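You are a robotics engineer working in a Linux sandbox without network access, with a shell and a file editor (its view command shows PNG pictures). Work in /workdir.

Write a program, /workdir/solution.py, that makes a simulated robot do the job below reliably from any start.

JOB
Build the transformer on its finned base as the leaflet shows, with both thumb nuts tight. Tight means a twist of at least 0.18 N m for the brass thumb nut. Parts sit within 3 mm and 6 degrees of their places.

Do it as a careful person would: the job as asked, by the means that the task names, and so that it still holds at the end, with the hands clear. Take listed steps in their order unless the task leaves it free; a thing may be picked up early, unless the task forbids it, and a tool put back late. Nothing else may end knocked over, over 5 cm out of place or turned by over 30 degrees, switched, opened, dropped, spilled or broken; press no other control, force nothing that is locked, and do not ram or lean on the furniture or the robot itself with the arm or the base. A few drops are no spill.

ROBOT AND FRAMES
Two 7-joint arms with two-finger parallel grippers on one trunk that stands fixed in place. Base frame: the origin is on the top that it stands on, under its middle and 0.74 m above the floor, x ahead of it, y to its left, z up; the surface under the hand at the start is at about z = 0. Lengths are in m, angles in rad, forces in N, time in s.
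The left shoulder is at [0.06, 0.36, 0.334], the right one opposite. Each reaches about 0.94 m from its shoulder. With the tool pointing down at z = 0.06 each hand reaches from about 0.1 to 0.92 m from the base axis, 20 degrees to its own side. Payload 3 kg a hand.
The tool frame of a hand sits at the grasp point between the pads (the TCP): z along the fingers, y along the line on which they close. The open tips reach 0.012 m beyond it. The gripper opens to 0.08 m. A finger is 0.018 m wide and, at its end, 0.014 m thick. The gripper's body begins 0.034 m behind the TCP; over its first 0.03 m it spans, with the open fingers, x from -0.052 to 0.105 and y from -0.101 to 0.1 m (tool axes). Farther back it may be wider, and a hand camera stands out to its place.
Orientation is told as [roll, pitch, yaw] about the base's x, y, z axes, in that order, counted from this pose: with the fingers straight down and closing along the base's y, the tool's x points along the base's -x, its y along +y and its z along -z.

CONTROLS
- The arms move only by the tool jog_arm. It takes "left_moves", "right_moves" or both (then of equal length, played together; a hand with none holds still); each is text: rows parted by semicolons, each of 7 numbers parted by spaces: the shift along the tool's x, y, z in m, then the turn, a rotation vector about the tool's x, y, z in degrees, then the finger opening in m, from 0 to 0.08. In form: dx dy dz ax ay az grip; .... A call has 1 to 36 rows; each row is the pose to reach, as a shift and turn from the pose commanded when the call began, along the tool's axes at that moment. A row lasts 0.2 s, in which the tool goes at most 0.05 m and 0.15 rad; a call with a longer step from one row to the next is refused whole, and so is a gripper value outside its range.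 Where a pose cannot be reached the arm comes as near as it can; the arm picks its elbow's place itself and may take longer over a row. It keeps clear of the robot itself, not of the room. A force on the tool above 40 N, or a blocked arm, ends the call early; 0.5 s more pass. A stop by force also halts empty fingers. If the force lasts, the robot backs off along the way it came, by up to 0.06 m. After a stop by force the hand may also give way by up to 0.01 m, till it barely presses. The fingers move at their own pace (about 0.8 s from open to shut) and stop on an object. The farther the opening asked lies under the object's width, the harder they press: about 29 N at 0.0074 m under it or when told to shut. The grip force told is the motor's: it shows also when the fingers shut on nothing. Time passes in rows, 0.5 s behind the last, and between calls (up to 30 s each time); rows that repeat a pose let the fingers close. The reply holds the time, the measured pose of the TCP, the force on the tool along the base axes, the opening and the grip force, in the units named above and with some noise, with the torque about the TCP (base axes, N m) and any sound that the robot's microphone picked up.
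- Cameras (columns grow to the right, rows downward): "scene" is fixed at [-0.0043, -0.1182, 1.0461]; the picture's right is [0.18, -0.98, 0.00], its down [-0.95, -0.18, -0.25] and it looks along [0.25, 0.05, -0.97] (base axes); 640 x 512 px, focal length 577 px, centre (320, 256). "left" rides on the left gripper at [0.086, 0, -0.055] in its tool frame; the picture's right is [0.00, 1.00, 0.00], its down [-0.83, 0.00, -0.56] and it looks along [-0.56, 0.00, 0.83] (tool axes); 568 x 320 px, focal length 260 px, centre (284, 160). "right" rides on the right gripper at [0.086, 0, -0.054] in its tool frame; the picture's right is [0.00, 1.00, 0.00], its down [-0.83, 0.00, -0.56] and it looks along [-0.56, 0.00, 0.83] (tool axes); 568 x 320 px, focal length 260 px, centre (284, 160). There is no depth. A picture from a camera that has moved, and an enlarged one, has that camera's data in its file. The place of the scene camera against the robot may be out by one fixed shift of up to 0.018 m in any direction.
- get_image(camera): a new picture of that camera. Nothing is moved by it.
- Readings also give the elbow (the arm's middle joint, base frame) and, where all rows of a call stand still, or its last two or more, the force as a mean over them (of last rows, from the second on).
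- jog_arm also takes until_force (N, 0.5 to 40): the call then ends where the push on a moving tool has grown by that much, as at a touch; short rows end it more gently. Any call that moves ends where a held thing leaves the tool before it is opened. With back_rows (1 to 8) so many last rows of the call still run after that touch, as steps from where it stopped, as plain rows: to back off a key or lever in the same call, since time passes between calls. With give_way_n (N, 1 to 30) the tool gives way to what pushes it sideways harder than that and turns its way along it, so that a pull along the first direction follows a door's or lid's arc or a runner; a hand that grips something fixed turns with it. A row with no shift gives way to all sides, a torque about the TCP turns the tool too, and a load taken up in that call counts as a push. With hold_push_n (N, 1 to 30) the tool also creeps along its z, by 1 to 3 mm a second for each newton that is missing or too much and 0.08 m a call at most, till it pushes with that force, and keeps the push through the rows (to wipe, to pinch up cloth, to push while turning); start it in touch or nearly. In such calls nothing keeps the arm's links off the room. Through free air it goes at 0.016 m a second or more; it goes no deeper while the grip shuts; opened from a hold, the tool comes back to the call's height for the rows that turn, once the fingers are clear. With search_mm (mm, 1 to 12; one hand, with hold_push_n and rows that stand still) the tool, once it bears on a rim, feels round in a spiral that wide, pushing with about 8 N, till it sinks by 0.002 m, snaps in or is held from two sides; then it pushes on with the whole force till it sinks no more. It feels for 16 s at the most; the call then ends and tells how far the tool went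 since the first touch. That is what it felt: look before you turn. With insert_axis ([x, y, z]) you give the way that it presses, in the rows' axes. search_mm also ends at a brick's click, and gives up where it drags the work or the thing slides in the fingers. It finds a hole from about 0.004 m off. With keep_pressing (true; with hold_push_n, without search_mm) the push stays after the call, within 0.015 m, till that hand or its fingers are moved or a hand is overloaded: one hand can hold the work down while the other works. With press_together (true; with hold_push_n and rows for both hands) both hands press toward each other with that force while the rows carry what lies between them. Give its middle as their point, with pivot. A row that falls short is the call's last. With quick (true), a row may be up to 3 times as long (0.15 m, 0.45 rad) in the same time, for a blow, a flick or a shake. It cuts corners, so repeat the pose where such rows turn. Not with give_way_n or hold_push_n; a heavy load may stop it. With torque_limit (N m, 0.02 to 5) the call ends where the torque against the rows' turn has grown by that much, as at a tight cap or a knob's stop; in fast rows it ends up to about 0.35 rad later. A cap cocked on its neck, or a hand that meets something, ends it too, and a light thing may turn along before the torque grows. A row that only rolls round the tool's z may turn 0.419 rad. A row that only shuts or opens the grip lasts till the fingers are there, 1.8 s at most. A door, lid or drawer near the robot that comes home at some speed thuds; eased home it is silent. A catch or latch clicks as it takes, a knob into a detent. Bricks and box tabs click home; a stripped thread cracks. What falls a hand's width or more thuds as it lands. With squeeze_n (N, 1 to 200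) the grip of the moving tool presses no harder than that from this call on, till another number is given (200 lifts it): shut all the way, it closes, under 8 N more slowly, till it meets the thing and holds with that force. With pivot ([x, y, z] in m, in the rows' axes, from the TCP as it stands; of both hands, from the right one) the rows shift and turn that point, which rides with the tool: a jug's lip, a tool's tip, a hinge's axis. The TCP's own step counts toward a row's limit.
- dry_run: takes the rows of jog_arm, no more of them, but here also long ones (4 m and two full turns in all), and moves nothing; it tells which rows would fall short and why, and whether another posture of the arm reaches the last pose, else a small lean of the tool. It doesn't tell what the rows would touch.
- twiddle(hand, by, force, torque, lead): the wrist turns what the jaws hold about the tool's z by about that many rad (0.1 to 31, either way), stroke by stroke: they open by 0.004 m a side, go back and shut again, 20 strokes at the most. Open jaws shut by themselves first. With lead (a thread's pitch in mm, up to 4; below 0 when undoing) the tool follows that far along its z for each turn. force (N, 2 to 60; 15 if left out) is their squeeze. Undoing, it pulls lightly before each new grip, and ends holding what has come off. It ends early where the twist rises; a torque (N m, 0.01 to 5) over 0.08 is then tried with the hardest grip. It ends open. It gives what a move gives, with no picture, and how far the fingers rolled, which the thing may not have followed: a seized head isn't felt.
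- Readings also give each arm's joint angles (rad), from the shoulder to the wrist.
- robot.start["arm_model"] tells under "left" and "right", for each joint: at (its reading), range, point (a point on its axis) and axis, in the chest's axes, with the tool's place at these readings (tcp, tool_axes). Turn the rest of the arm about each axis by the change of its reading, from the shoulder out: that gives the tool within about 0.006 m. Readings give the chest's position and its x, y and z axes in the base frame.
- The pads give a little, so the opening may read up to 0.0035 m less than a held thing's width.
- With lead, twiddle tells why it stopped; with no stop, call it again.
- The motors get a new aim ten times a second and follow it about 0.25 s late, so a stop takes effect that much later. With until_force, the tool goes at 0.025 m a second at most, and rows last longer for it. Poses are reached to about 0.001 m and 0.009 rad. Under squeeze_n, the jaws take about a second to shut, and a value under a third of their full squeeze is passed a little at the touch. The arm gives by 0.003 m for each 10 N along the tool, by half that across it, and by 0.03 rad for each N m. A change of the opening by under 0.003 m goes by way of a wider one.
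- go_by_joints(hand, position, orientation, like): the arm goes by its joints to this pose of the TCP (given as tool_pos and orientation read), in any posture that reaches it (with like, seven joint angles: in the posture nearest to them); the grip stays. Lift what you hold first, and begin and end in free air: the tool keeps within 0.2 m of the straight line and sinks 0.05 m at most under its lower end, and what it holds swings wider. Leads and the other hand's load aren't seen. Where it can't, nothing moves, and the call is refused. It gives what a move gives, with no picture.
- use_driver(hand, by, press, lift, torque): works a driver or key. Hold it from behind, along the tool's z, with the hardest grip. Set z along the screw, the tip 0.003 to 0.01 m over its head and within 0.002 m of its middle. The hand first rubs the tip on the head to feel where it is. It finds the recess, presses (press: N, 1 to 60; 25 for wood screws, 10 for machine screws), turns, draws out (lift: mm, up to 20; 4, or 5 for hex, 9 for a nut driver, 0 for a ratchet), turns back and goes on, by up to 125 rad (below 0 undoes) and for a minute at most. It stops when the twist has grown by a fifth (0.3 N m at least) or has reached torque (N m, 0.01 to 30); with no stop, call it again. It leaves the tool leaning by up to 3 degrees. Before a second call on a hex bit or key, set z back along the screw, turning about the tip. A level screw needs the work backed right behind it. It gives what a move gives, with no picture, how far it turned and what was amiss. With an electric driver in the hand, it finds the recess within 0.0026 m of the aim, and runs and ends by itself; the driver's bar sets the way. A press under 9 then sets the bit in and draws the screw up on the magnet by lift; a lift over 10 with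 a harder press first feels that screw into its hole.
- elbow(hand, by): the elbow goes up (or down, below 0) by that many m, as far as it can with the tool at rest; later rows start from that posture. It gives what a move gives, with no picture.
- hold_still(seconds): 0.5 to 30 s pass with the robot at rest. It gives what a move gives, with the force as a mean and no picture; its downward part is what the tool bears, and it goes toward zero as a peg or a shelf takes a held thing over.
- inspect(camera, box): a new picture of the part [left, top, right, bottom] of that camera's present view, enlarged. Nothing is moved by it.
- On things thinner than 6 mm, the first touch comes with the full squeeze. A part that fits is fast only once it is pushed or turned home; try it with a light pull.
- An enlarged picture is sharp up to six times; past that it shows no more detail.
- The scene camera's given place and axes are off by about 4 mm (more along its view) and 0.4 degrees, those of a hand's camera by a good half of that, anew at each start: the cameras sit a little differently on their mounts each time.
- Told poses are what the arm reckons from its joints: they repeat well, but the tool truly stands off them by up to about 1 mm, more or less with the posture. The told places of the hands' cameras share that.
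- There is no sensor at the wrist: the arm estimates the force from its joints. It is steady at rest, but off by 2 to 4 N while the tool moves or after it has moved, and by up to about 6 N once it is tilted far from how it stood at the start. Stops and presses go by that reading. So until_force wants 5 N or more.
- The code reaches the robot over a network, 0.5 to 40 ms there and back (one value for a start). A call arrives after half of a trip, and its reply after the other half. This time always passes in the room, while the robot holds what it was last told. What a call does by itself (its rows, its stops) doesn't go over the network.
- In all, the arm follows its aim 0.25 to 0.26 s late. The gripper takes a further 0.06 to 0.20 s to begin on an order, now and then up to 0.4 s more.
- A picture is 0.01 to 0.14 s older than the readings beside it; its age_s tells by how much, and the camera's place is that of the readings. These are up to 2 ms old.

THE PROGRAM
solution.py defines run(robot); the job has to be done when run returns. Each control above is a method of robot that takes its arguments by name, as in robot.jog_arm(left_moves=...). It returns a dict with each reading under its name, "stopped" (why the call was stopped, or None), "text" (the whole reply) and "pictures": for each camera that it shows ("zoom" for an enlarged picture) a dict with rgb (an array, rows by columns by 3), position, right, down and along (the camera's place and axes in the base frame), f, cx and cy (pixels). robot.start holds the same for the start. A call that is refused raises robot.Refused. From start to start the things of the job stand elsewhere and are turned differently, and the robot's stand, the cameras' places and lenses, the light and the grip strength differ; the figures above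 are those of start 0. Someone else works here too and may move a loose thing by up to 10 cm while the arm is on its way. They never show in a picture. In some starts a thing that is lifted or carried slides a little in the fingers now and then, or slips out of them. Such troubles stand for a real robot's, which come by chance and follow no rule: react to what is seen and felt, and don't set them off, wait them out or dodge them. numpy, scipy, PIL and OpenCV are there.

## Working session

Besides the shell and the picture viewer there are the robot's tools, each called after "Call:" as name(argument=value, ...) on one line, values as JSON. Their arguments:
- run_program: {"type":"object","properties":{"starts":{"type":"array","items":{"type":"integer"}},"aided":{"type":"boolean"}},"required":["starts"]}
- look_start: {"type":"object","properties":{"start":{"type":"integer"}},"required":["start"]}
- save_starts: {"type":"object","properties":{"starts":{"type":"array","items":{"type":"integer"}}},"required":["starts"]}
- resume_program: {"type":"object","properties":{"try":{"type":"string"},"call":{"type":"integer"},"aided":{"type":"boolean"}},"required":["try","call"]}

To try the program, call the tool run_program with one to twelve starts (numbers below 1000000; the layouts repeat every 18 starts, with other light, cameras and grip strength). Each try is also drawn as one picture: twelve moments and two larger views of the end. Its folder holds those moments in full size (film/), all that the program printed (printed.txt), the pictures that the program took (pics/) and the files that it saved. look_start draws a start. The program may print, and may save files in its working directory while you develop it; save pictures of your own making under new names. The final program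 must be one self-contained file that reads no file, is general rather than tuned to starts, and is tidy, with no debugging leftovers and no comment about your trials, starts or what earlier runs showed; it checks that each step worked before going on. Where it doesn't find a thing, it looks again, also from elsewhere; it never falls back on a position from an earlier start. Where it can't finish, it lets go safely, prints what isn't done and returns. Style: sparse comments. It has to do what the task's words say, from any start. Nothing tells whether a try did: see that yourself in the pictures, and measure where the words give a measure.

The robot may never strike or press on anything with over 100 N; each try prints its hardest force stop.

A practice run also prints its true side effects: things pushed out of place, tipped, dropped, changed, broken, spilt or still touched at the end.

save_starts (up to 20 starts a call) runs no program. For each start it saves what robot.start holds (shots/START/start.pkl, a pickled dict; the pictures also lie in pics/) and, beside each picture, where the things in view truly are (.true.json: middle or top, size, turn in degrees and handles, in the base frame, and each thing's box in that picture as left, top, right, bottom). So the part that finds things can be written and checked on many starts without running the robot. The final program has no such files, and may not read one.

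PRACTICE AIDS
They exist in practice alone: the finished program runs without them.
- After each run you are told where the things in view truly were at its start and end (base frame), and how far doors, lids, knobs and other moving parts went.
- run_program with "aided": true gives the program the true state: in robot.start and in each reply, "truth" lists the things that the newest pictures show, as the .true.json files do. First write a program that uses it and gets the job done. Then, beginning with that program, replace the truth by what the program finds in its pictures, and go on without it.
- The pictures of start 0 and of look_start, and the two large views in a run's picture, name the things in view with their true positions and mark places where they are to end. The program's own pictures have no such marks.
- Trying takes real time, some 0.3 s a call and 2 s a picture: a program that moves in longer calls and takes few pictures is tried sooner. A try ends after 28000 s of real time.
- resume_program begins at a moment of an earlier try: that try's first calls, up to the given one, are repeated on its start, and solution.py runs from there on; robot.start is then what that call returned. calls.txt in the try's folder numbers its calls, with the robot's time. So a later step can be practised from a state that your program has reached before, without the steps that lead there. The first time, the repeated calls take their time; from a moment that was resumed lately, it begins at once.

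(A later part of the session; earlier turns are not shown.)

```bash
cd /workdir && cat src/g_job.py
```

```text
# ---------------------------------------------------------------- the job

TIGHT = 0.18
LOOSE_GAP, OVERRUN = 0.0006, 0.0004
# The pads slide on the knurl before the base turns on the table: lightly squeezed, they only bring the nut home.
FULL_SQUEEZE, LIGHT_SQUEEZE, TIGHTENING_SQUEEZE = 200, 13, 29
DESCENT = THREAD / (2 * PI)


def between_pads(shape, in_hand, G):
    """Where a part comes to lie when the pads close on it: squared up and in the middle."""
    x, _, z = apply(in_hand, shape.middle)
    T = inv(G)
    return shift(*([x, 0, z] - apply(T, shape.middle))) @ T


def plateau(readings, count=8):
    return np.convolve(readings, np.ones(count) / count, 'valid').max() if len(readings) >= count else 0.0


class Builder:
    def __init__(self, robot):
        self.cell = Cell(robot)
        self.planner = Planner(self.cell)

    # ---- taking and laying down

    def reach_for(self, grasp):
        """Brings the open hand round the thing, unless that turns out to lie otherwise than planned."""
        cell, arm, thing, G = self.cell, grasp.arm, grasp.thing, grasp.G
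        self.planner.tried.append((arm, thing.T @ G))
        arm.go(grasp.path())
        arm.grip = grasp.opening
        cell.observe(arm)
        if thing not in cell.things or not cell.identify(arm, thing):
            return False
        if hand_gap(thing.T @ G, grasp.opening, cell.obstacles(thing)) < 0:
            return False
        arm.move(back(thing.T @ G, .035))
        cell.refit(arm, thing)
        arm.move(back(thing.T @ G, .018), .01)
        arm.feel_to(thing.T @ G)
        return True

    def pick(self, grasp):
        arm = grasp.arm
        self.grab(arm, grasp.thing, grasp.G)
        self.cell.things.remove(grasp.thing)
        arm.expect_free(arm.jog(shift(z=.006) @ back(arm.T, grasp.run_up - .006), .02))
        self.planner.tried.clear()
        self.check_load(arm)
        if grasp.place:
            self.lay_down(grasp.place)

    def drag(self, grasp):
        arm, thing = grasp.arm, grasp.thing
        if not arm.jog(shift(z=-.009) @ arm.T, .001, until_force=5)['stopped']:
            raise Trouble(f'the {thing.shape.name} is not under the fingers')
        before = arm.T
        arm.jog(shift(*grasp.slide - .001 * UP) @ arm.T, .005, until_force=15)
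        thing.T = shift(*(arm.T - before)[:2, 3]) @ thing.T
        arm.jog(shift(z=.012) @ arm.T, .004)
        arm.grip = .06
        arm.jog(back(arm.T, .05), .02)
        self.cell.identify(arm, thing)

    def grab(self, arm, thing, G):
        in_hand = inv(arm.T) @ thing.T
        arm.set_grip(0, squeeze_n=FULL_SQUEEZE)
        if not -.005 < arm.width - span(thing.shape, G) < .002:
            raise Trouble(f'the {thing.shape.name} is not in the grip')
        arm.load, arm.in_hand = thing, between_pads(thing.shape, in_hand, G)

    def check_load(self, arm, view=None):
        """Measures how the held part sits between the pads."""
        shape = arm.load.shape
        if view is None:
            view = self.cell.look(arm, apply(arm.T @ arm.in_hand, shape.corners + SIGNS * .006))
        best = (None, 0)
        for slide, swing in ((0, 0), (.004, 0), (0, .15), (0, -.15), (.008, 0), (.004, .3), (.004, -.3)):
            guess = view.holder @ shift(z=slide) @ spin(y=swing) @ arm.in_hand
            stiffness = play(.002, (.05, .05, .001)) if shape.round else play(.002, (.008, .09, .008), arm.in_hand)
            T, share, _ = fit([view], shape, guess, stiffness, [(B, half + .001) for B, half in self.cell.screens()])
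            if share > best[1]:
                best = (T, share)
            if best[1] > .7:
                break
        if best[1] < .5 or arm.width < .004:
            raise Trouble(f'the {shape.name} is not seen in the grip')
        arm.in_hand = inv(view.holder) @ best[0]

    def let_go(self, arm):
        arm.load = None
        arm.set_grip(arm.width + .014)

    def lay_down(self, place):
        cell, arm, thing = self.cell, place.arm, place.arm.load
        T = place.thing.T @ place.G
        arm.go([shift(z=.012) @ back(T, d) for d in (place.run_up, place.run_up / 2)] + [T])
        try:
            self.check_load(arm)
        except Trouble:
            if arm.width < .004:
                raise
        T = shift(z=.012) @ place.thing.T @ inv(arm.in_hand)
        arm.move(shift(z=max(0, .008 - headroom(T, arm.width))) @ T)
        depth = min(apply(arm.T @ arm.in_hand, thing.shape.points)[:, 2].min() + .002, headroom(arm.T, arm.width + .014) - .002)
        arm.jog(shift(z=-depth) @ arm.T, .002, until_force=6)
        thing.T = place.rest
        self.let_go(arm)
        cell.things.append(thing)
        arm.jog(shift(z=.01) @ back(arm.T, place.run_up), .02)
        cell.identify(arm, thing)

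    # ---- seating

    def sight(self, arm, seat):
        """How far the held part's corners are from their seat, by one picture that shows both."""
        cell, corners = self.cell, arm.load.shape.corners
        view = cell.look(arm, np.vstack([apply(cell.base.T, BASE.corners * [1, 1, 0] + PLATE_TOP * UP),
                                         apply(arm.T @ arm.in_hand, corners)]))
        cell.refit(arm, cell.base, view)
        self.check_load(arm, view)
        return apply(view.holder @ arm.in_hand, corners) - apply(cell.base.T @ seat, corners)

    def line_up(self, arm, seat, height):
        for attempt in range(4):
            arm.move(shift(z=height + .0025 * (3 - attempt)) @ self.cell.base.T @ seat @ inv(arm.in_hand), .015)
            if np.abs(self.sight(arm, seat)[:, :2]).max() < .0009:
                break

    def insert(self, arm, step):
        """Pushes the held part into its seat, and tells where on the base it then is."""
        cell = self.cell
        seat = self.planner.best_seat(arm, step, arm.in_hand)[0]
        if seat is None:
            raise Trouble('the seat is out of reach with this grip')
        arm.go(self.planner.seat_path(step, seat, arm.in_hand))
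        cell.observe(arm)
        if not cell.known(BASE):
            raise Trouble('the base has been moved')
        cell.refit(arm, cell.base, reach=.006)
        self.check_load(arm)
        for attempt in range(3):
            self.line_up(arm, seat, step.entry + .003)
            arm.jog(shift(z=step.entry - .006) @ cell.base.T @ seat @ inv(arm.in_hand), .002, until_force=6)
            arm.press(np.clip(arm.squeeze / 3, 7, 12), 4 + int(step.entry / .003), give_way_n=2)
            left = self.sight(arm, seat)[:, 2]
            _p('LEFT', left * 1e3)
            if left.max() < (step.entry - .0007 if step.shape is NUT else min(.002 + .002 * attempt, step.entry - .003)):
                return shift(z=left.mean() * (step.shape is NUT)) @ seat
            arm.jog(shift(z=step.entry + .008 - left.min()) @ arm.T, .004)
        raise Trouble('it does not go in')

    def set_in(self, arm, step):
        part = Thing(step.shape, self.insert(arm, step))
        self.cell.built[step], arm.load = part, None
        if step.shape is NUT:
            self.stroke(arm, part, min(arm.roll_room()[1], 4))
            arm.move(self.centre_on(arm, step, .001), .01, .002)
        else:
            self.let_go(arm)
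            arm.move(shift(z=.05) @ arm.T, .02, .008)

    def locate(self, arm, part, stiffness, rises=(0,)):
        """Where a part truly sits on the base, or None if it is not seen near its seat."""
        cell = self.cell
        view = cell.look(arm, cell.base.corners)
        cell.refit(arm, cell.base, view)
        fits = [fit([view], part.shape, cell.base.T @ shift(z=rise) @ part.T, stiffness, cell.screens(part)) for rise in rises]
        T, share, _ = max(fits, key=lambda f: f[1])
        return inv(cell.base.T) @ T if share > .55 else None

    def find_on_base(self, arm, step):
        """Looks for a part in or over its seat from other sides; one that is not there counts as lost."""
        cell, part = self.cell, self.cell.built[step]
        for yaw in (0, -1.2, 1.2):
            if cell.face_base(arm, yaw, .35):
                T = self.locate(arm, part, play(.004, .2), np.linspace(0, step.entry, 4) + step.seat[2, 3] - part.T[2, 3])
                _p('FOUND', None if T is None else _show(inv(step.seat) @ T))
                if T is not None:
                    return T
        del cell.built[step]
        raise Trouble('it is not in its place')

    def retake(self, arm, step, T):
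        """Lifts a part that sits badly off the base again."""
        cell = self.cell
        thing = Thing(step.shape, cell.base.T @ T)
        grasps = [S @ step.grasp for S in step.shape.symmetries if (T @ S)[2, :3] @ step.seat[2, :3] > .8]
        G = next((G for G in grasps if arm.posture([shift(z=step.high) @ thing.T @ G, thing.T @ G]) is not None), None)
        if G is None:
            raise Trouble('it sits badly and is out of reach')
        arm.go([shift(z=step.high) @ thing.T @ G, thing.T @ G])
        arm.grip = span(step.shape, G) + .016
        arm.move(back(thing.T @ G, .025))
        arm.feel_to(thing.T @ G)
        self.grab(arm, thing, G)
        del cell.built[step]
        arm.expect_free(arm.jog(shift(z=step.high) @ arm.T, .005, give_way_n=2))

    def verify(self, step):
        arm, part = self.nearest_arm(), self.cell.built[step]
        T = self.locate(arm, part, play(.003, .05))
        self.withdraw(arm)
        _p('VERIFY', None if T is None else _show(inv(part.T) @ T))
        if T is None or not same_pose(step.shape, T, part.T, .0035, .06):
            T = self.find_on_base(arm, step)
        if not same_pose(step.shape, T, part.T, .0035, .06):
            self.retake(arm, step, T)
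            raise Trouble('it did not sit in its place')

    def nearest_arm(self):
        return min(self.cell.arms, key=lambda arm: np.linalg.norm(arm.T[:3, 3] - self.cell.base.middle) + (not arm.calibrated))

    def withdraw(self, arm):
        if arm.T[2, 3] < STUD_TOP + .055:
            arm.move(shift(z=STUD_TOP + .06 - arm.T[2, 3]) @ arm.T, .02, .01)

    # ---- the nuts

    def gauge(self, arm, step):
        """Measures how high a nut stands on its stud."""
        nut = self.cell.built[step]
        T = self.locate(arm, nut, play((.0003, .0003, .0015), (.01, .01, .001)), (0, -.0015))
        if T is None:
            raise Trouble('the nut is not seen on its stud')
        height = T[2, 3] - step.seat[2, 3]
        _p('NUT', _show(inv(step.seat) @ T))
        nut.T = shift(z=height) @ step.seat
        return height

    def centre_on(self, arm, step, above=0.0):
        point = apply(self.cell.base.T @ self.cell.built[step].T, step.grasp[:3, 3]) + above * UP
        return pose(turn(righting(-arm.T[:3, 2])) @ arm.T[:3, :3], point)

    def hand_at(self, step):
        """An arm with its open hand round a nut that is on its stud."""
        cell, arm, in_hand = self.cell, self.nearest_arm(), inv(step.grasp)
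        if np.linalg.norm((self.centre_on(arm, step) - arm.T)[:3, 3]) < .006:
            return arm
        options = {arm: self.planner.best_seat(arm, step, in_hand) for arm in cell.arms if arm.calibrated}
        arm = max(options, key=lambda arm: options[arm][1] * (1 + arm.busy))
        if options[arm][0] is None:
            raise Trouble('the nut is out of reach')
        path = self.planner.seat_path(step, options[arm][0], in_hand)
        arm.go(path)
        if self.locate(arm, cell.built[step], play(.001, .02), (0, -.002)) is None:
            T = self.find_on_base(arm, step)
            if not same_pose(NUT, shift(z=(step.seat - T)[2, 3]) @ T, step.seat, .003, .15):
                self.retake(arm, step, T)
                raise Trouble('the nut was not on its stud')
            cell.built[step].T = shift(z=(T - step.seat)[2, 3]) @ step.seat
            arm.go(path)
        arm.grip = NUT.size[0] + .02
        self.gauge(arm, step)
        arm.move(self.centre_on(arm, step, .02))
        arm.feel_to(self.centre_on(arm, step))
        return arm

    def stroke(self, arm, nut, angle):
        arm.roll(angle, angle * DESCENT)
        nut.T = shift(z=-angle * DESCENT) @ nut.T
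        self.let_go(arm)

    def run_down(self, arm, step, gap):
        """Spins a nut down its stud till it stands so high above the bar; below zero, till the pads slide on it."""
        starts, turned, goal = [], 0.0, np.inf
        for _ in range(80):
            arm.roll(arm.roll_room()[0])
            height = self.gauge(arm, step)
            if goal - turned > 2 * PI:
                starts.append(height + turned * DESCENT)
                goal = (np.median(starts[-3:]) - gap) / DESCENT
            if goal - turned < .3:
                return
            arm.move(self.centre_on(arm, step))
            angle = min(arm.roll_room()[1], goal - turned)
            if angle < .25 or starts[-1] - starts[0] > .004:
                break
            arm.set_grip(0, squeeze_n=LIGHT_SQUEEZE)
            self.stroke(arm, self.cell.built[step], angle)
            turned += angle
            if goal - turned < .3:
                return
        raise Trouble('the nut does not go down')

    def wring(self, arm, step):
        """Turns a nut that is home till the pads slide on it, and tells the twist that it took."""
        cell = self.cell
        behind, ahead = arm.roll_room()
        arm.roll(max(behind, min(0, ahead - 3.2)) + .3)
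        idle = np.mean([arm.roll(-.02) for _ in range(15)])
        if self.gauge(arm, step) > .0025:
            return 0.0
        arm.move(self.centre_on(arm, step))
        arm.set_grip(0, squeeze_n=TIGHTENING_SQUEEZE)
        stud, heading, readings = shift(*step.seat[:3, 3]), cell.heading, []
        dragged = [stud @ spin(z=-a) @ inv(stud) for a in np.arange(0, .3, .04)]
        for _ in range(min(8, int(arm.roll_room()[1] / .27))):
            readings += [arm.roll(.03, .00001) - idle for _ in range(9)]
            cell.refit(arm, cell.base, changes=dragged)
            _p('TWIST', np.array(readings[-9:]), plateau(readings), np.degrees(np.arccos(min(1, heading @ cell.heading))))
            if plateau(readings[:-9]) >= TIGHT or heading @ cell.heading < np.cos(.12):
                break
        if heading @ cell.heading > np.cos(.05):
            arm.roll(min(1.2, arm.roll_room()[1]))
            cell.refit(arm, cell.base, changes=dragged)
        self.let_go(arm)
        return plateau(readings)

    def run_on(self, step):
        """Leaves a little play under the first nut, which would otherwise lever the bar up."""
        arm = self.hand_at(step)
        self.run_down(arm, step, LOOSE_GAP)
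        self.withdraw(arm)

    def tighten(self, step):
        arm = self.hand_at(step)
        for _ in range(3):
            self.run_down(arm, step, -OVERRUN)
            twist = self.wring(arm, step)
            _p('WRUNG', twist)
            if twist >= TIGHT:
                return self.withdraw(arm)
        raise Trouble(f'the twist came to only {twist:.2f} N m')

    # ---- the order of things

    def advance(self, step):
        """Does what is next to bring a part to its seat."""
        cell = self.cell
        arm = next((arm for arm in cell.arms if arm.load), None)
        if arm is not None and same_pose(step.shape, inv(step.grasp), arm.in_hand, .01, .3):
            return self.set_in(arm, step)
        if arm is not None:
            return self.lay_down(self.planner.spare_place(arm))
        cell.survey((step.shape,))
        if not cell.known(step.shape):
            raise Trouble('it was not found')
        grasp = self.planner.plan(step)
        if not grasp.arm.calibrated:
            cell.calibrate(grasp.arm)
        elif self.reach_for(grasp):
            (self.pick if grasp.slide is None else self.drag)(grasp)

    def recover(self, step, lay_aside):
        """Takes the hands up, and notes what has left them."""
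        cell = self.cell
        for arm in cell.arms:
            if arm.load and arm.width < .004:
                arm.load = None
                if cell.known(BASE) and np.linalg.norm((arm.T - cell.base.T @ step.seat)[:2, 3]) < .03:
                    cell.built[step] = Thing(step.shape, step.seat)
            if arm.busy:
                if not arm.load:
                    arm.set_grip(max(arm.width + .012, .04))
                way = UP if arm.load or arm.T[2, 2] < -.97 else unit(.2 * UP - arm.T[:3, 2])
                if arm.T[2, 3] < .16:
                    arm.jog(shift(*way * (.17 - arm.T[2, 3])) @ arm.T, .02)
                cell.observe(arm)
            if arm.load and lay_aside:
                self.lay_down(self.planner.spare_place(arm))

    def carry_out(self, step, finish):
        cell, troubles, unsettled = self.cell, 0, False
        for _ in range(40):
            try:
                if unsettled:
                    unsettled = False
                    self.recover(step, troubles % 3 == 0)
                if troubles >= 9:
                    break
                cell.survey((BASE,))
                if not cell.known(BASE):
                    raise Trouble('the base was not found')
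                if step in cell.built:
                    return finish(step)
                self.advance(step)
            except (Trouble, cell.robot.Refused) as trouble:
                print(f'{step.name}: {trouble}')
                troubles, unsettled = troubles + 1, troubles < 11
        raise Trouble('it took too many tries')

    def start(self):
        arms = self.cell.arms
        arms[0].act('jog_arm', **{arm.side + '_moves': arm.rows(shift(z=.1) @ arm.T, .03) for arm in arms})
        self.cell.survey()

    def tasks(self):
        *stack, first, second = STEPS
        return ([(f'seat the {step.name}', step, self.verify) for step in stack] + [('put on the first nut', first, self.run_on)]
                + [(f'tighten the {step.name}', step, self.tighten) for step in (second, first)])

    def stand_clear(self):
        for arm in self.cell.arms:
            try:
                if arm.load:
                    self.lay_down(self.planner.spare_place(arm))
                arm.park()
            except (Trouble, self.cell.robot.Refused) as trouble:
                print(f'while standing clear: {trouble}')


def run(robot):
    builder = Builder(robot)
    tasks = builder.tasks()
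    try:
        builder.start()
        while tasks:
            builder.carry_out(*tasks[0][1:])
            tasks.pop(0)
        print('The transformer is built and both nuts are tight.')
    except (Trouble, robot.Refused) as trouble:
        print(f'Stopped because {trouble}. Not done: {", ".join(name for name, _, _ in tasks)}.')
    builder.stand_clear()
```

```bash
cd /workdir && cat my/dev.py my/p1.py my/ed.py my/t20.py my/t21.py my/t14.py; cat ov.sh; ls runs | tail -30
```

```text
# ======== development harness
import pickle as _pk, os as _os, time as _time, sys as _sys
np.set_printoptions(precision=2, suppress=True, linewidth=200)
_GO = open('go.txt', 'w'); _LOG = open('dev.txt', 'w'); _N = [0]; _CALLS = [0]; _NOW = [0]; _CELL = [None]
def _p(*a):
    print('[%d %.0fs]' % (_CALLS[0], _NOW[0]), *a, file=_LOG); _LOG.flush()
def _show(T): return '[%.1f %.1f %.1f|%.1f %.1f %.1f]' % (*T[:3, 3] * 1e3, *np.degrees(Rotation.from_matrix(T[:3, :3]).as_euler('xyz')))
def _overlay(v, shape, T, screens, tag):
    im = v.rgb[:, :, ::-1].copy()
    p, uv, n, vg = v.edges(shape, T, screens)
    if len(p):
        vg = vg * v.pixels_per_m(T[:3, 3]); off, st = v.find_edges(uv, n, 3 + vg); off = np.maximum(abs(off) - vg, 0)
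        for (a, b), o, s in zip(uv, off, st): cv2.circle(im, (int(a * 16), int(b * 16)), 12, (255, 0, 255) if abs(o) < 1 and s > 4.5 else (0, 0, 255), -1, cv2.LINE_AA, 4)
    cv2.putText(im, '%d %s' % (_N[0], tag), (4, 14), 0, .45, (0, 255, 255), 1)
    cv2.imwrite('ov_%03d.jpg' % _N[0], im, [1, 88])
_fit = fit; _FITS = open('fits.pkl', 'wb')
_view = Arm.view
def _view2(self, *a):
    v = _view(self, *a); v.call = _CALLS[0]; return v
Arm.view = _view2
_jog = Arm.jog
def _jog2(self, target, *a, **k):
    self._target = target
    return _jog(self, target, *a, **k)
Arm.jog = _jog2
def fit(views, shape, T, spread, screens=(), *a, **k):
    r = _fit(views, shape, T, spread, screens, *a, **k)
    who = _sys._getframe(1).f_code.co_name
    if who != 'recognise':
        _N[0] += 1
        _p('  fit#%d' % _N[0], who, shape.name, 'share %.2f' % r[1], 'n', len(views[-1].edges(shape, r[0], screens)[0]), 'd', _show(inv(T) @ r[0]), ('mount ' + _show(r[2])) if len(views) > 1 else '')
        _overlay(views[-1], shape, r[0], screens, who + ' ' + shape.name)
        _pk.dump(dict(n=_N[0], who=who, shape=shape.name, T=T, spread=spread, screens=screens, a=a, k=k, r=r, views=[(cv2.imencode('.png', v.rgb)[1], v.f, v.centre, v.holder, v.camera, v.screens) for v in views]), _FITS); _FITS.flush()
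    return r
_rec = recognise
def recognise(view, shape, spot, *a, **k):
    T = _rec(view, shape, spot, *a, **k); _N[0] += 1
    _p('  recognise#%d' % _N[0], shape.name, spot.round(3) * 1e3, None if T is None else _show(T))
    _overlay(view, shape, shift(z=9) if T is None else T, (), 'rec ' + shape.name)
    v = view
    _pk.dump(dict(n=_N[0], who='recognise', shape=shape.name, spot=spot, a=a, k=k, r=T, hidden=cv2.imencode('.png', v.hidden.astype(np.uint8))[1], views=[(cv2.imencode('.png', v.rgb)[1], v.f, v.centre, v.holder, v.camera, v.screens)]), _FITS); _FITS.flush()
    return T
_act = Arm.act
def _act2(self, control, **k):
    try: r = _act(self, control, **k)
    except Exception as e:
        _p(self.side, control, 'REFUSED', e, 'q', self.q, 'like', np.array(k.get('like', 0)), 'from', _show(self.T), 'to', np.array(k.get('position', 0)) * 1e3, np.degrees(k.get('orientation', 0))); raise
    _NOW[0] = r['time']
    if control == 'go_by_joints': print('GO', self.side, *np.round(k['like'], 2), '|', *np.round(self.q - k['like'], 2), file=_GO); _GO.flush()
    extra = {a: b for a, b in k.items() if not a.endswith('_moves') and a not in ('hand', 'position', 'orientation', 'like')}
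    if 'roll' == _sys._getframe(1).f_code.co_name and ';' not in k[self.side + '_moves'] and not r['stopped'] and 'crack' not in r['text']: return r
    if control != 'go_by_joints' or r['stopped'] or np.abs(self.q - k['like']).max() > .2:
        _p(self.side, control, _sys._getframe(3).f_code.co_name + '<' + _sys._getframe(4).f_code.co_name, extra or '', 'p', (self.T[:3, 3] * 1e3).round(1), ('err ' + _show(shift(*-self._target[:3, 3]) @ self.T @ inv(pose(self._target[:3, :3])))) if control == 'jog_arm' and hasattr(self, '_target') else '', 'w %.1f' % (self.width * 1e3), 'ff', r[self.side + '_finger_force'], 'F', np.array(r[self.side + '_force']), 'q', self.q, (r['stopped'] or '')[:110], 'SHORT' if 'out of reach' in r['text'] else '')
    if control not in ('jog_arm', 'go_by_joints', 'twiddle') or (r['stopped'] and 'until_force' not in k) or 'ound' in r['text'].replace('round', '') or 'crack' in r['text']: _p('TEXT', ' | '.join(l for l in r['text'].split('\n') if not l.startswith(('left_', 'right_', 'chest'))))
    return r
Arm.act = _act2
def _trace(cls, name, after=None):
    f = getattr(cls, name)
    def g(self, *a, **k):
        t = _time.process_time()
        _p('>>', name, *[getattr(x, 'name', getattr(x, 'side', '')) for x in a])
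        try: r = f(self, *a, **k)
        except Trouble as e:
            _p('!!', name, e); raise
        if after: _p('<<', name, after(self, r, *a), 'cpu %.1f' % (_time.process_time() - t))
        return r
    setattr(cls, name, g)
_trace(Planner, 'plan', lambda s, r, *a: (r.arm.side, _show(r.thing.T), 'tool', _show(r.thing.T @ r.G @ pose(TOOL_DOWN)), r.run_up, float(round(r.merit, 2)), 'least', s.least_ease, r.slide, None if r.place is None else (_show(r.place.thing.T), 'tool', _show(r.place.thing.T @ r.G @ pose(TOOL_DOWN)))))
_trace(Cell, 'calibrate', lambda s, r, arm: _show(inv(arm.nominal_mount) @ arm.mount) + ' base ' + _show(s.base.T))
for _n in ('reach_for', 'drag', 'pick', 'insert', 'lay_down', 'verify', 'run_down', 'wring', 'recover', 'hand_at', 'retake', 'find_on_base'):
    if hasattr(Builder, _n): _trace(Builder, _n)
_press = Arm.press
def _press2(self, *a, **k):
    self._target = self.T
    return _press(self, *a, **k)
Arm.press = _press2
class _Counting:
    def __init__(self, robot): self._r = robot
    def __getattr__(self, n):
        v = getattr(self._r, n)
        if n in ('start', 'Refused'): return v
        def f(**k):
            r = v(**k)
            _CALLS[0] += 1
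            return r
        return f
def _save_state(b, name):
    c = b.cell
    ix = list(STOCK)
    _pk.dump(dict(call=_CALLS[0], leaflet=c.leaflet, heading=c.heading, things=[(ix.index(t.shape), t.T) for t in c.things], built=[(STEPS.index(k), t.T) for k, t in c.built.items()],
                  arms=[(a.mount, a.calibrated, a.grip, None if a.load is None else ix.index(a.load.shape), a.in_hand) for a in c.arms],
                  start={k: v for k, v in c.robot.start.items() if k != 'truth'}), open(name + '.pkl', 'wb'))
    _p('STATE', name, _CALLS[0])
def _load_state(robot, path):
    s = _pk.load(open(path, 'rb')); ix = list(STOCK)
    class R(_Counting):
        start = {**s['start'], **{k: v for k, v in robot.start.items() if k != 'pictures'}}
    b = Builder(R(robot)); c = b.cell; _CALLS[0] = s['call']
    c.leaflet = s['leaflet']; c.heading = s.get('heading', c.heading); c.things = [Thing(ix[i], T) for i, T in s['things']]; c.built = {STEPS[i]: Thing(STEPS[i].shape, T) for i, T in s['built']}
    for a, (m, cal, g, l, ih) in zip(c.arms, s['arms']):
        a.mount, a.calibrated, a.grip, a.load, a.in_hand = m, cal, g, None if l is None else Thing(ix[l], EYE), ih
    return b
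import threading as _th
def _dog():
    t0 = _time.time()
    while True:
        _time.sleep(5)
        if _time.process_time() > 1500 or _time.time() - t0 > 6000:
            print('WATCHDOG', file=_LOG); _LOG.flush(); _os._exit(3)
_th.Thread(target=_dog, daemon=True).start()

def _truth(b, side='left'):
    r = b.cell.robot.get_image(camera=side)
    return ' '.join('%s %s %.1f' % (t['name'][-4:], np.round(np.array(t['centre']) * 1e3, 1), t['yaw']) for t in r.get('truth', []) if 'nut' in t['name'] or 'base' in t['name'] or 'bar' in t['name'])
_carry = Builder.carry_out; _K = [0]
def _carry2(self, step, finish):
    _save_state(self, 'state%d' % _K[0]); _K[0] += 1
    return _carry(self, step, finish)
Builder.carry_out = _carry2
_run = run
def run(robot):
    _run(_Counting(robot))
def sub(path, old, new, count=1):
    path='/workdir/src/'+path
    s = open(path).read()
    assert s.count(old) >= 1, (path, old)
    open(path, 'w').write(s.replace(old, new, count))
def between(path, a, b, new):
    path='/workdir/src/'+path
    s = open(path).read()
    i = s.index(a); j = s.index(b, i) if b else len(s)
    open(path, 'w').write(s[:i] + new + s[j:])
A,B,C,D,E,P,G='a_kin.py b_vis.py c_mot.py d_find.py e_cell.py f_plan.py g_job.py'.split()
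exec(open('my/t14.py').read().split("if __name__")[0])
import glob
t5=open('my/t5.py').read(); exec(t5[t5.index('def setup'):t5.index('def chain')])
def layout(n):
    if n in (1,2,5,17):
        b=load({1:'runs/036_start19',2:'runs/032_start2',5:'runs/036_start23',17:'runs/036_start35'}[n]+'/state0.pkl')
    else: b=setup(n)
    for a in b.cell.arms: a.calibrated=True; a.T=a.kin.tool(a.q)
    return b
def goto(arm,poses):
    q=arm.posture(poses)
    if q is None: raise Trouble('beyond')
    o=arm.other; pq=o.parking(poses[-1])
    if np.abs(o.q-pq).max()>.15: o.route(pq); o.q=pq
    n=len(arm.route(q)); arm.q=q; return n
def chain(b,step,routes=False):
    s=''
    for _ in range(5):
        g=b.planner.plan(step); p=b.planner
        s+=g.arm.side[0]+'%.1f'%g.merit+('' if p.least_ease>.3 else '!%.2f'%p.least_ease)
        if routes: s+='/%d'%goto(g.arm,g.path())
        if g.slide is not None:
            s+='(drag %s by %s)'%(show(g.thing.T@g.G@pose(TOOL_DOWN)),g.slide[:2].round(2)); g.thing.T=shift(*g.slide)@g.thing.T; continue
        pl=g.place
        if pl is None:
            seat,e=p.best_seat(g.arm,step,inv(step.grasp)); s+='' if e>.5 else '~%.2f'%e
            if routes:
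                b.cell.things.remove(g.thing); g.arm.load=g.thing; g.arm.in_hand=inv(g.G)
                try: s+='/%d'%goto(g.arm,p.seat_path(step,seat,inv(step.grasp)))
                finally: g.arm.load=None; b.cell.things.append(g.thing)
            return g.thing,s
        s+='(%s -> %s)'%(show(g.thing.T@g.G@pose(TOOL_DOWN)),show(pl.thing.T@g.G@pose(TOOL_DOWN))) if step is not STEPS[0] and step is not STEPS[3] or abs((g.thing.T@g.G)[2,2])>.9 else '(turn)'
        g.thing.T=pl.rest
    raise Trouble('loop '+s)
def whole(b,routes=False):
    c=b.cell; out=[]; t=time.time()
    for step in STEPS:
        try:
            if not c.known(step.shape): out.append('-'); continue
            th,s=chain(b,step,routes)
            c.things.remove(th); c.built[step]=Thing(step.shape,step.seat); out.append(s)
        except Trouble as e: out.append('FAIL(%s: %s)'%(step.name,e))
    return ' | '.join(out)+' %.0fs'%(time.time()-t)
def one(i): return '%d: '%i+whole(layout(i),True)
if __name__=='__main__':
    from multiprocessing import Pool
    with Pool(2) as p:
        for o in p.imap(one,[int(a) for a in sys.argv[1:]] or range(18)): print(o,flush=True)
exec(open("my/t20.py").read().rsplit("if __name__",1)[0])
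exec(open("my/t18.py").read().rsplit("if __name__",1)[0].split("\n",1)[1])
def case(n):
    if n==0:
        b=layout(3); c=b.cell; th=c.known(YELLOW)[0]; c.things.remove(c.known(CORE)[0]); c.built={s:Thing(s.shape,s.seat) for s in STEPS[:1]}
    if n==1:
        b=layout(7); c=b.cell; th=c.known(BLUE)[0]; c.things=[t for t in c.things if t.shape is not YELLOW]; c.built={s:Thing(s.shape,s.seat) for s in STEPS[:2]}
    if n==2:
        b=layout(10); c=b.cell; th=min(c.known(CORE),key=lambda t:t.middle[0]); c.things=[t for t in c.things if t.shape in (BASE,BAR,NUT) or t is th]; c.built={s:Thing(s.shape,s.seat) for s in STEPS[:3]}
    return b,c,th
def score(n):
    b,c,th=case(n); boxes=c.obstacles(th); out=[]; own=th.shape.boxes(th.T)
    for G,awk in side_grasps(th):
        for skew in (0,.3,-.3,.55,-.55,.8,-.8):
            T=th.T@G; T=pose(turn([0,0,skew])@T[:3,:3],T[:3,3])
            w=next((w for w in np.arange(span(th.shape,G),.069,.003) if hand_gap(T,w+.002,own)>0),None)
            if w is None: continue
            w+=.012
            hg=min(hand_gap(back(T,d),w,boxes+POST) for d in (0,.015,.03,.05))
            for arm in c.arms:
                q=arm.kin.postures(T); q=q[(q[:,3]<2.92)&(q[:,3]>.6)]
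                if not len(q): continue
                cen,r=arm.kin.balls(q,hand_balls(w)); links=slice(np.searchsorted(ARM_LINK,2),len(ARM_LINK))
                room=(np.minimum(box_distance(cen[:,links],boxes),cen[:,links,2])-r[links]).min(1)-.02
                o=arm.other.bulk(arm.other.parking(T))
                bg=body_gap(cen,r,o); s=np.minimum(np.minimum(room,bg),arm.kin.slack(q)/12); k=s.argmax()
                out.append((min(s[k],hg+.005),arm.side,show(T@pose(TOOL_DOWN)),skew,'hg %.3f room %.3f body %.3f awk %.2f w %.3f'%(hg,room[k],bg[k],awk,w),q[k].round(2),parts(cen[k:k+1],r,o)[0]))
    out.sort(key=lambda o:-o[0])
    return ' '.join('%s%s'%(t.shape.name,show(t.T)) for t in c.things)+'\n'+'\n'.join(' '.join(map(str,(round(o[0],4),*o[1:]))) for o in out[:10])
if __name__=='__main__':
    from multiprocessing import Pool
    with Pool(2) as p:
        for o in p.imap(score,range(3)): print(o,'\n',flush=True)
import pickle,sys,json,time,os
exec(''.join(open('src/'+f).read() for f in sorted(os.listdir('src'))))
np.set_printoptions(precision=3,suppress=True,linewidth=220)
def show(T): return '[%.0f %.0f %.0f|%.0f %.0f %.0f]' % (*T[:3, 3] * 1e3, *np.degrees(Rotation.from_matrix(T[:3, :3]).as_euler('xyz')))
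def load(path):
    s=pickle.load(open(path,'rb')); ix=list(STOCK)
    class R: start=s['start']
    b=Builder(R); c=b.cell
    c.leaflet=s['leaflet']; c.things=[Thing(ix[i],T) for i,T in s['things']]; c.built={STEPS[i]:Thing(STEPS[i].shape,T) for i,T in s['built']}
    for a in c.arms: a.q=PARK
    return b
if __name__=='__main__':
    b=load('runs/032_start7/state2.pkl'); c=b.cell
    for t in c.things: print(t.shape.name,show(t.T))
    g,pl=b.planner.plan(STEPS[2]); arm=g.arm
    poses=[back(g.thing.T@g.G,d) for d in (g.run_up,g.run_up/2,0)]
    q,e=arm.postures(poses,c.obstacles()); print(q,e)
    q=arm.posture(poses); print(q, arm.gaps(q[None],c.obstacles(),arm.carried(),arm.other.bulk()))
    cen,r=arm.kin.balls(q,arm.carried()); print('post',(box_distance(cen[0],POST)-r).round(3)); 
    o=arm.other.bulk(); print('other',(np.linalg.norm(cen[0][:,None]-o[0],axis=2)-r[:,None]-o[1]).min(1).round(3))
    t=time.time()
    try: print(arm.route(q))
    except Trouble as e: print(e)
    print(time.time()-t)
#!/bin/bash
# ov.sh run cols idx...
d=$(ls -d /workdir/runs/$1*|tail -1); c=$2; shift; shift
python3 /workdir/my/mont.py /workdir/my/a.png $c 640 $(for i in "$@"; do printf "$d/ov_%03d.jpg " $i; done)
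033_start2
034_start7
035_start10
035_start3
036_start19
036_start23
036_start24
036_start25
036_start26
036_start27
036_start29
036_start30
036_start31
036_start33
036_start34
036_start35
037_start2
037_start9
038_start21
038_start28
038_start41
038_start43
038_start48
038_start51
038_start52
038_start53
039_start21
039_start43
040_start21
040_start43
```

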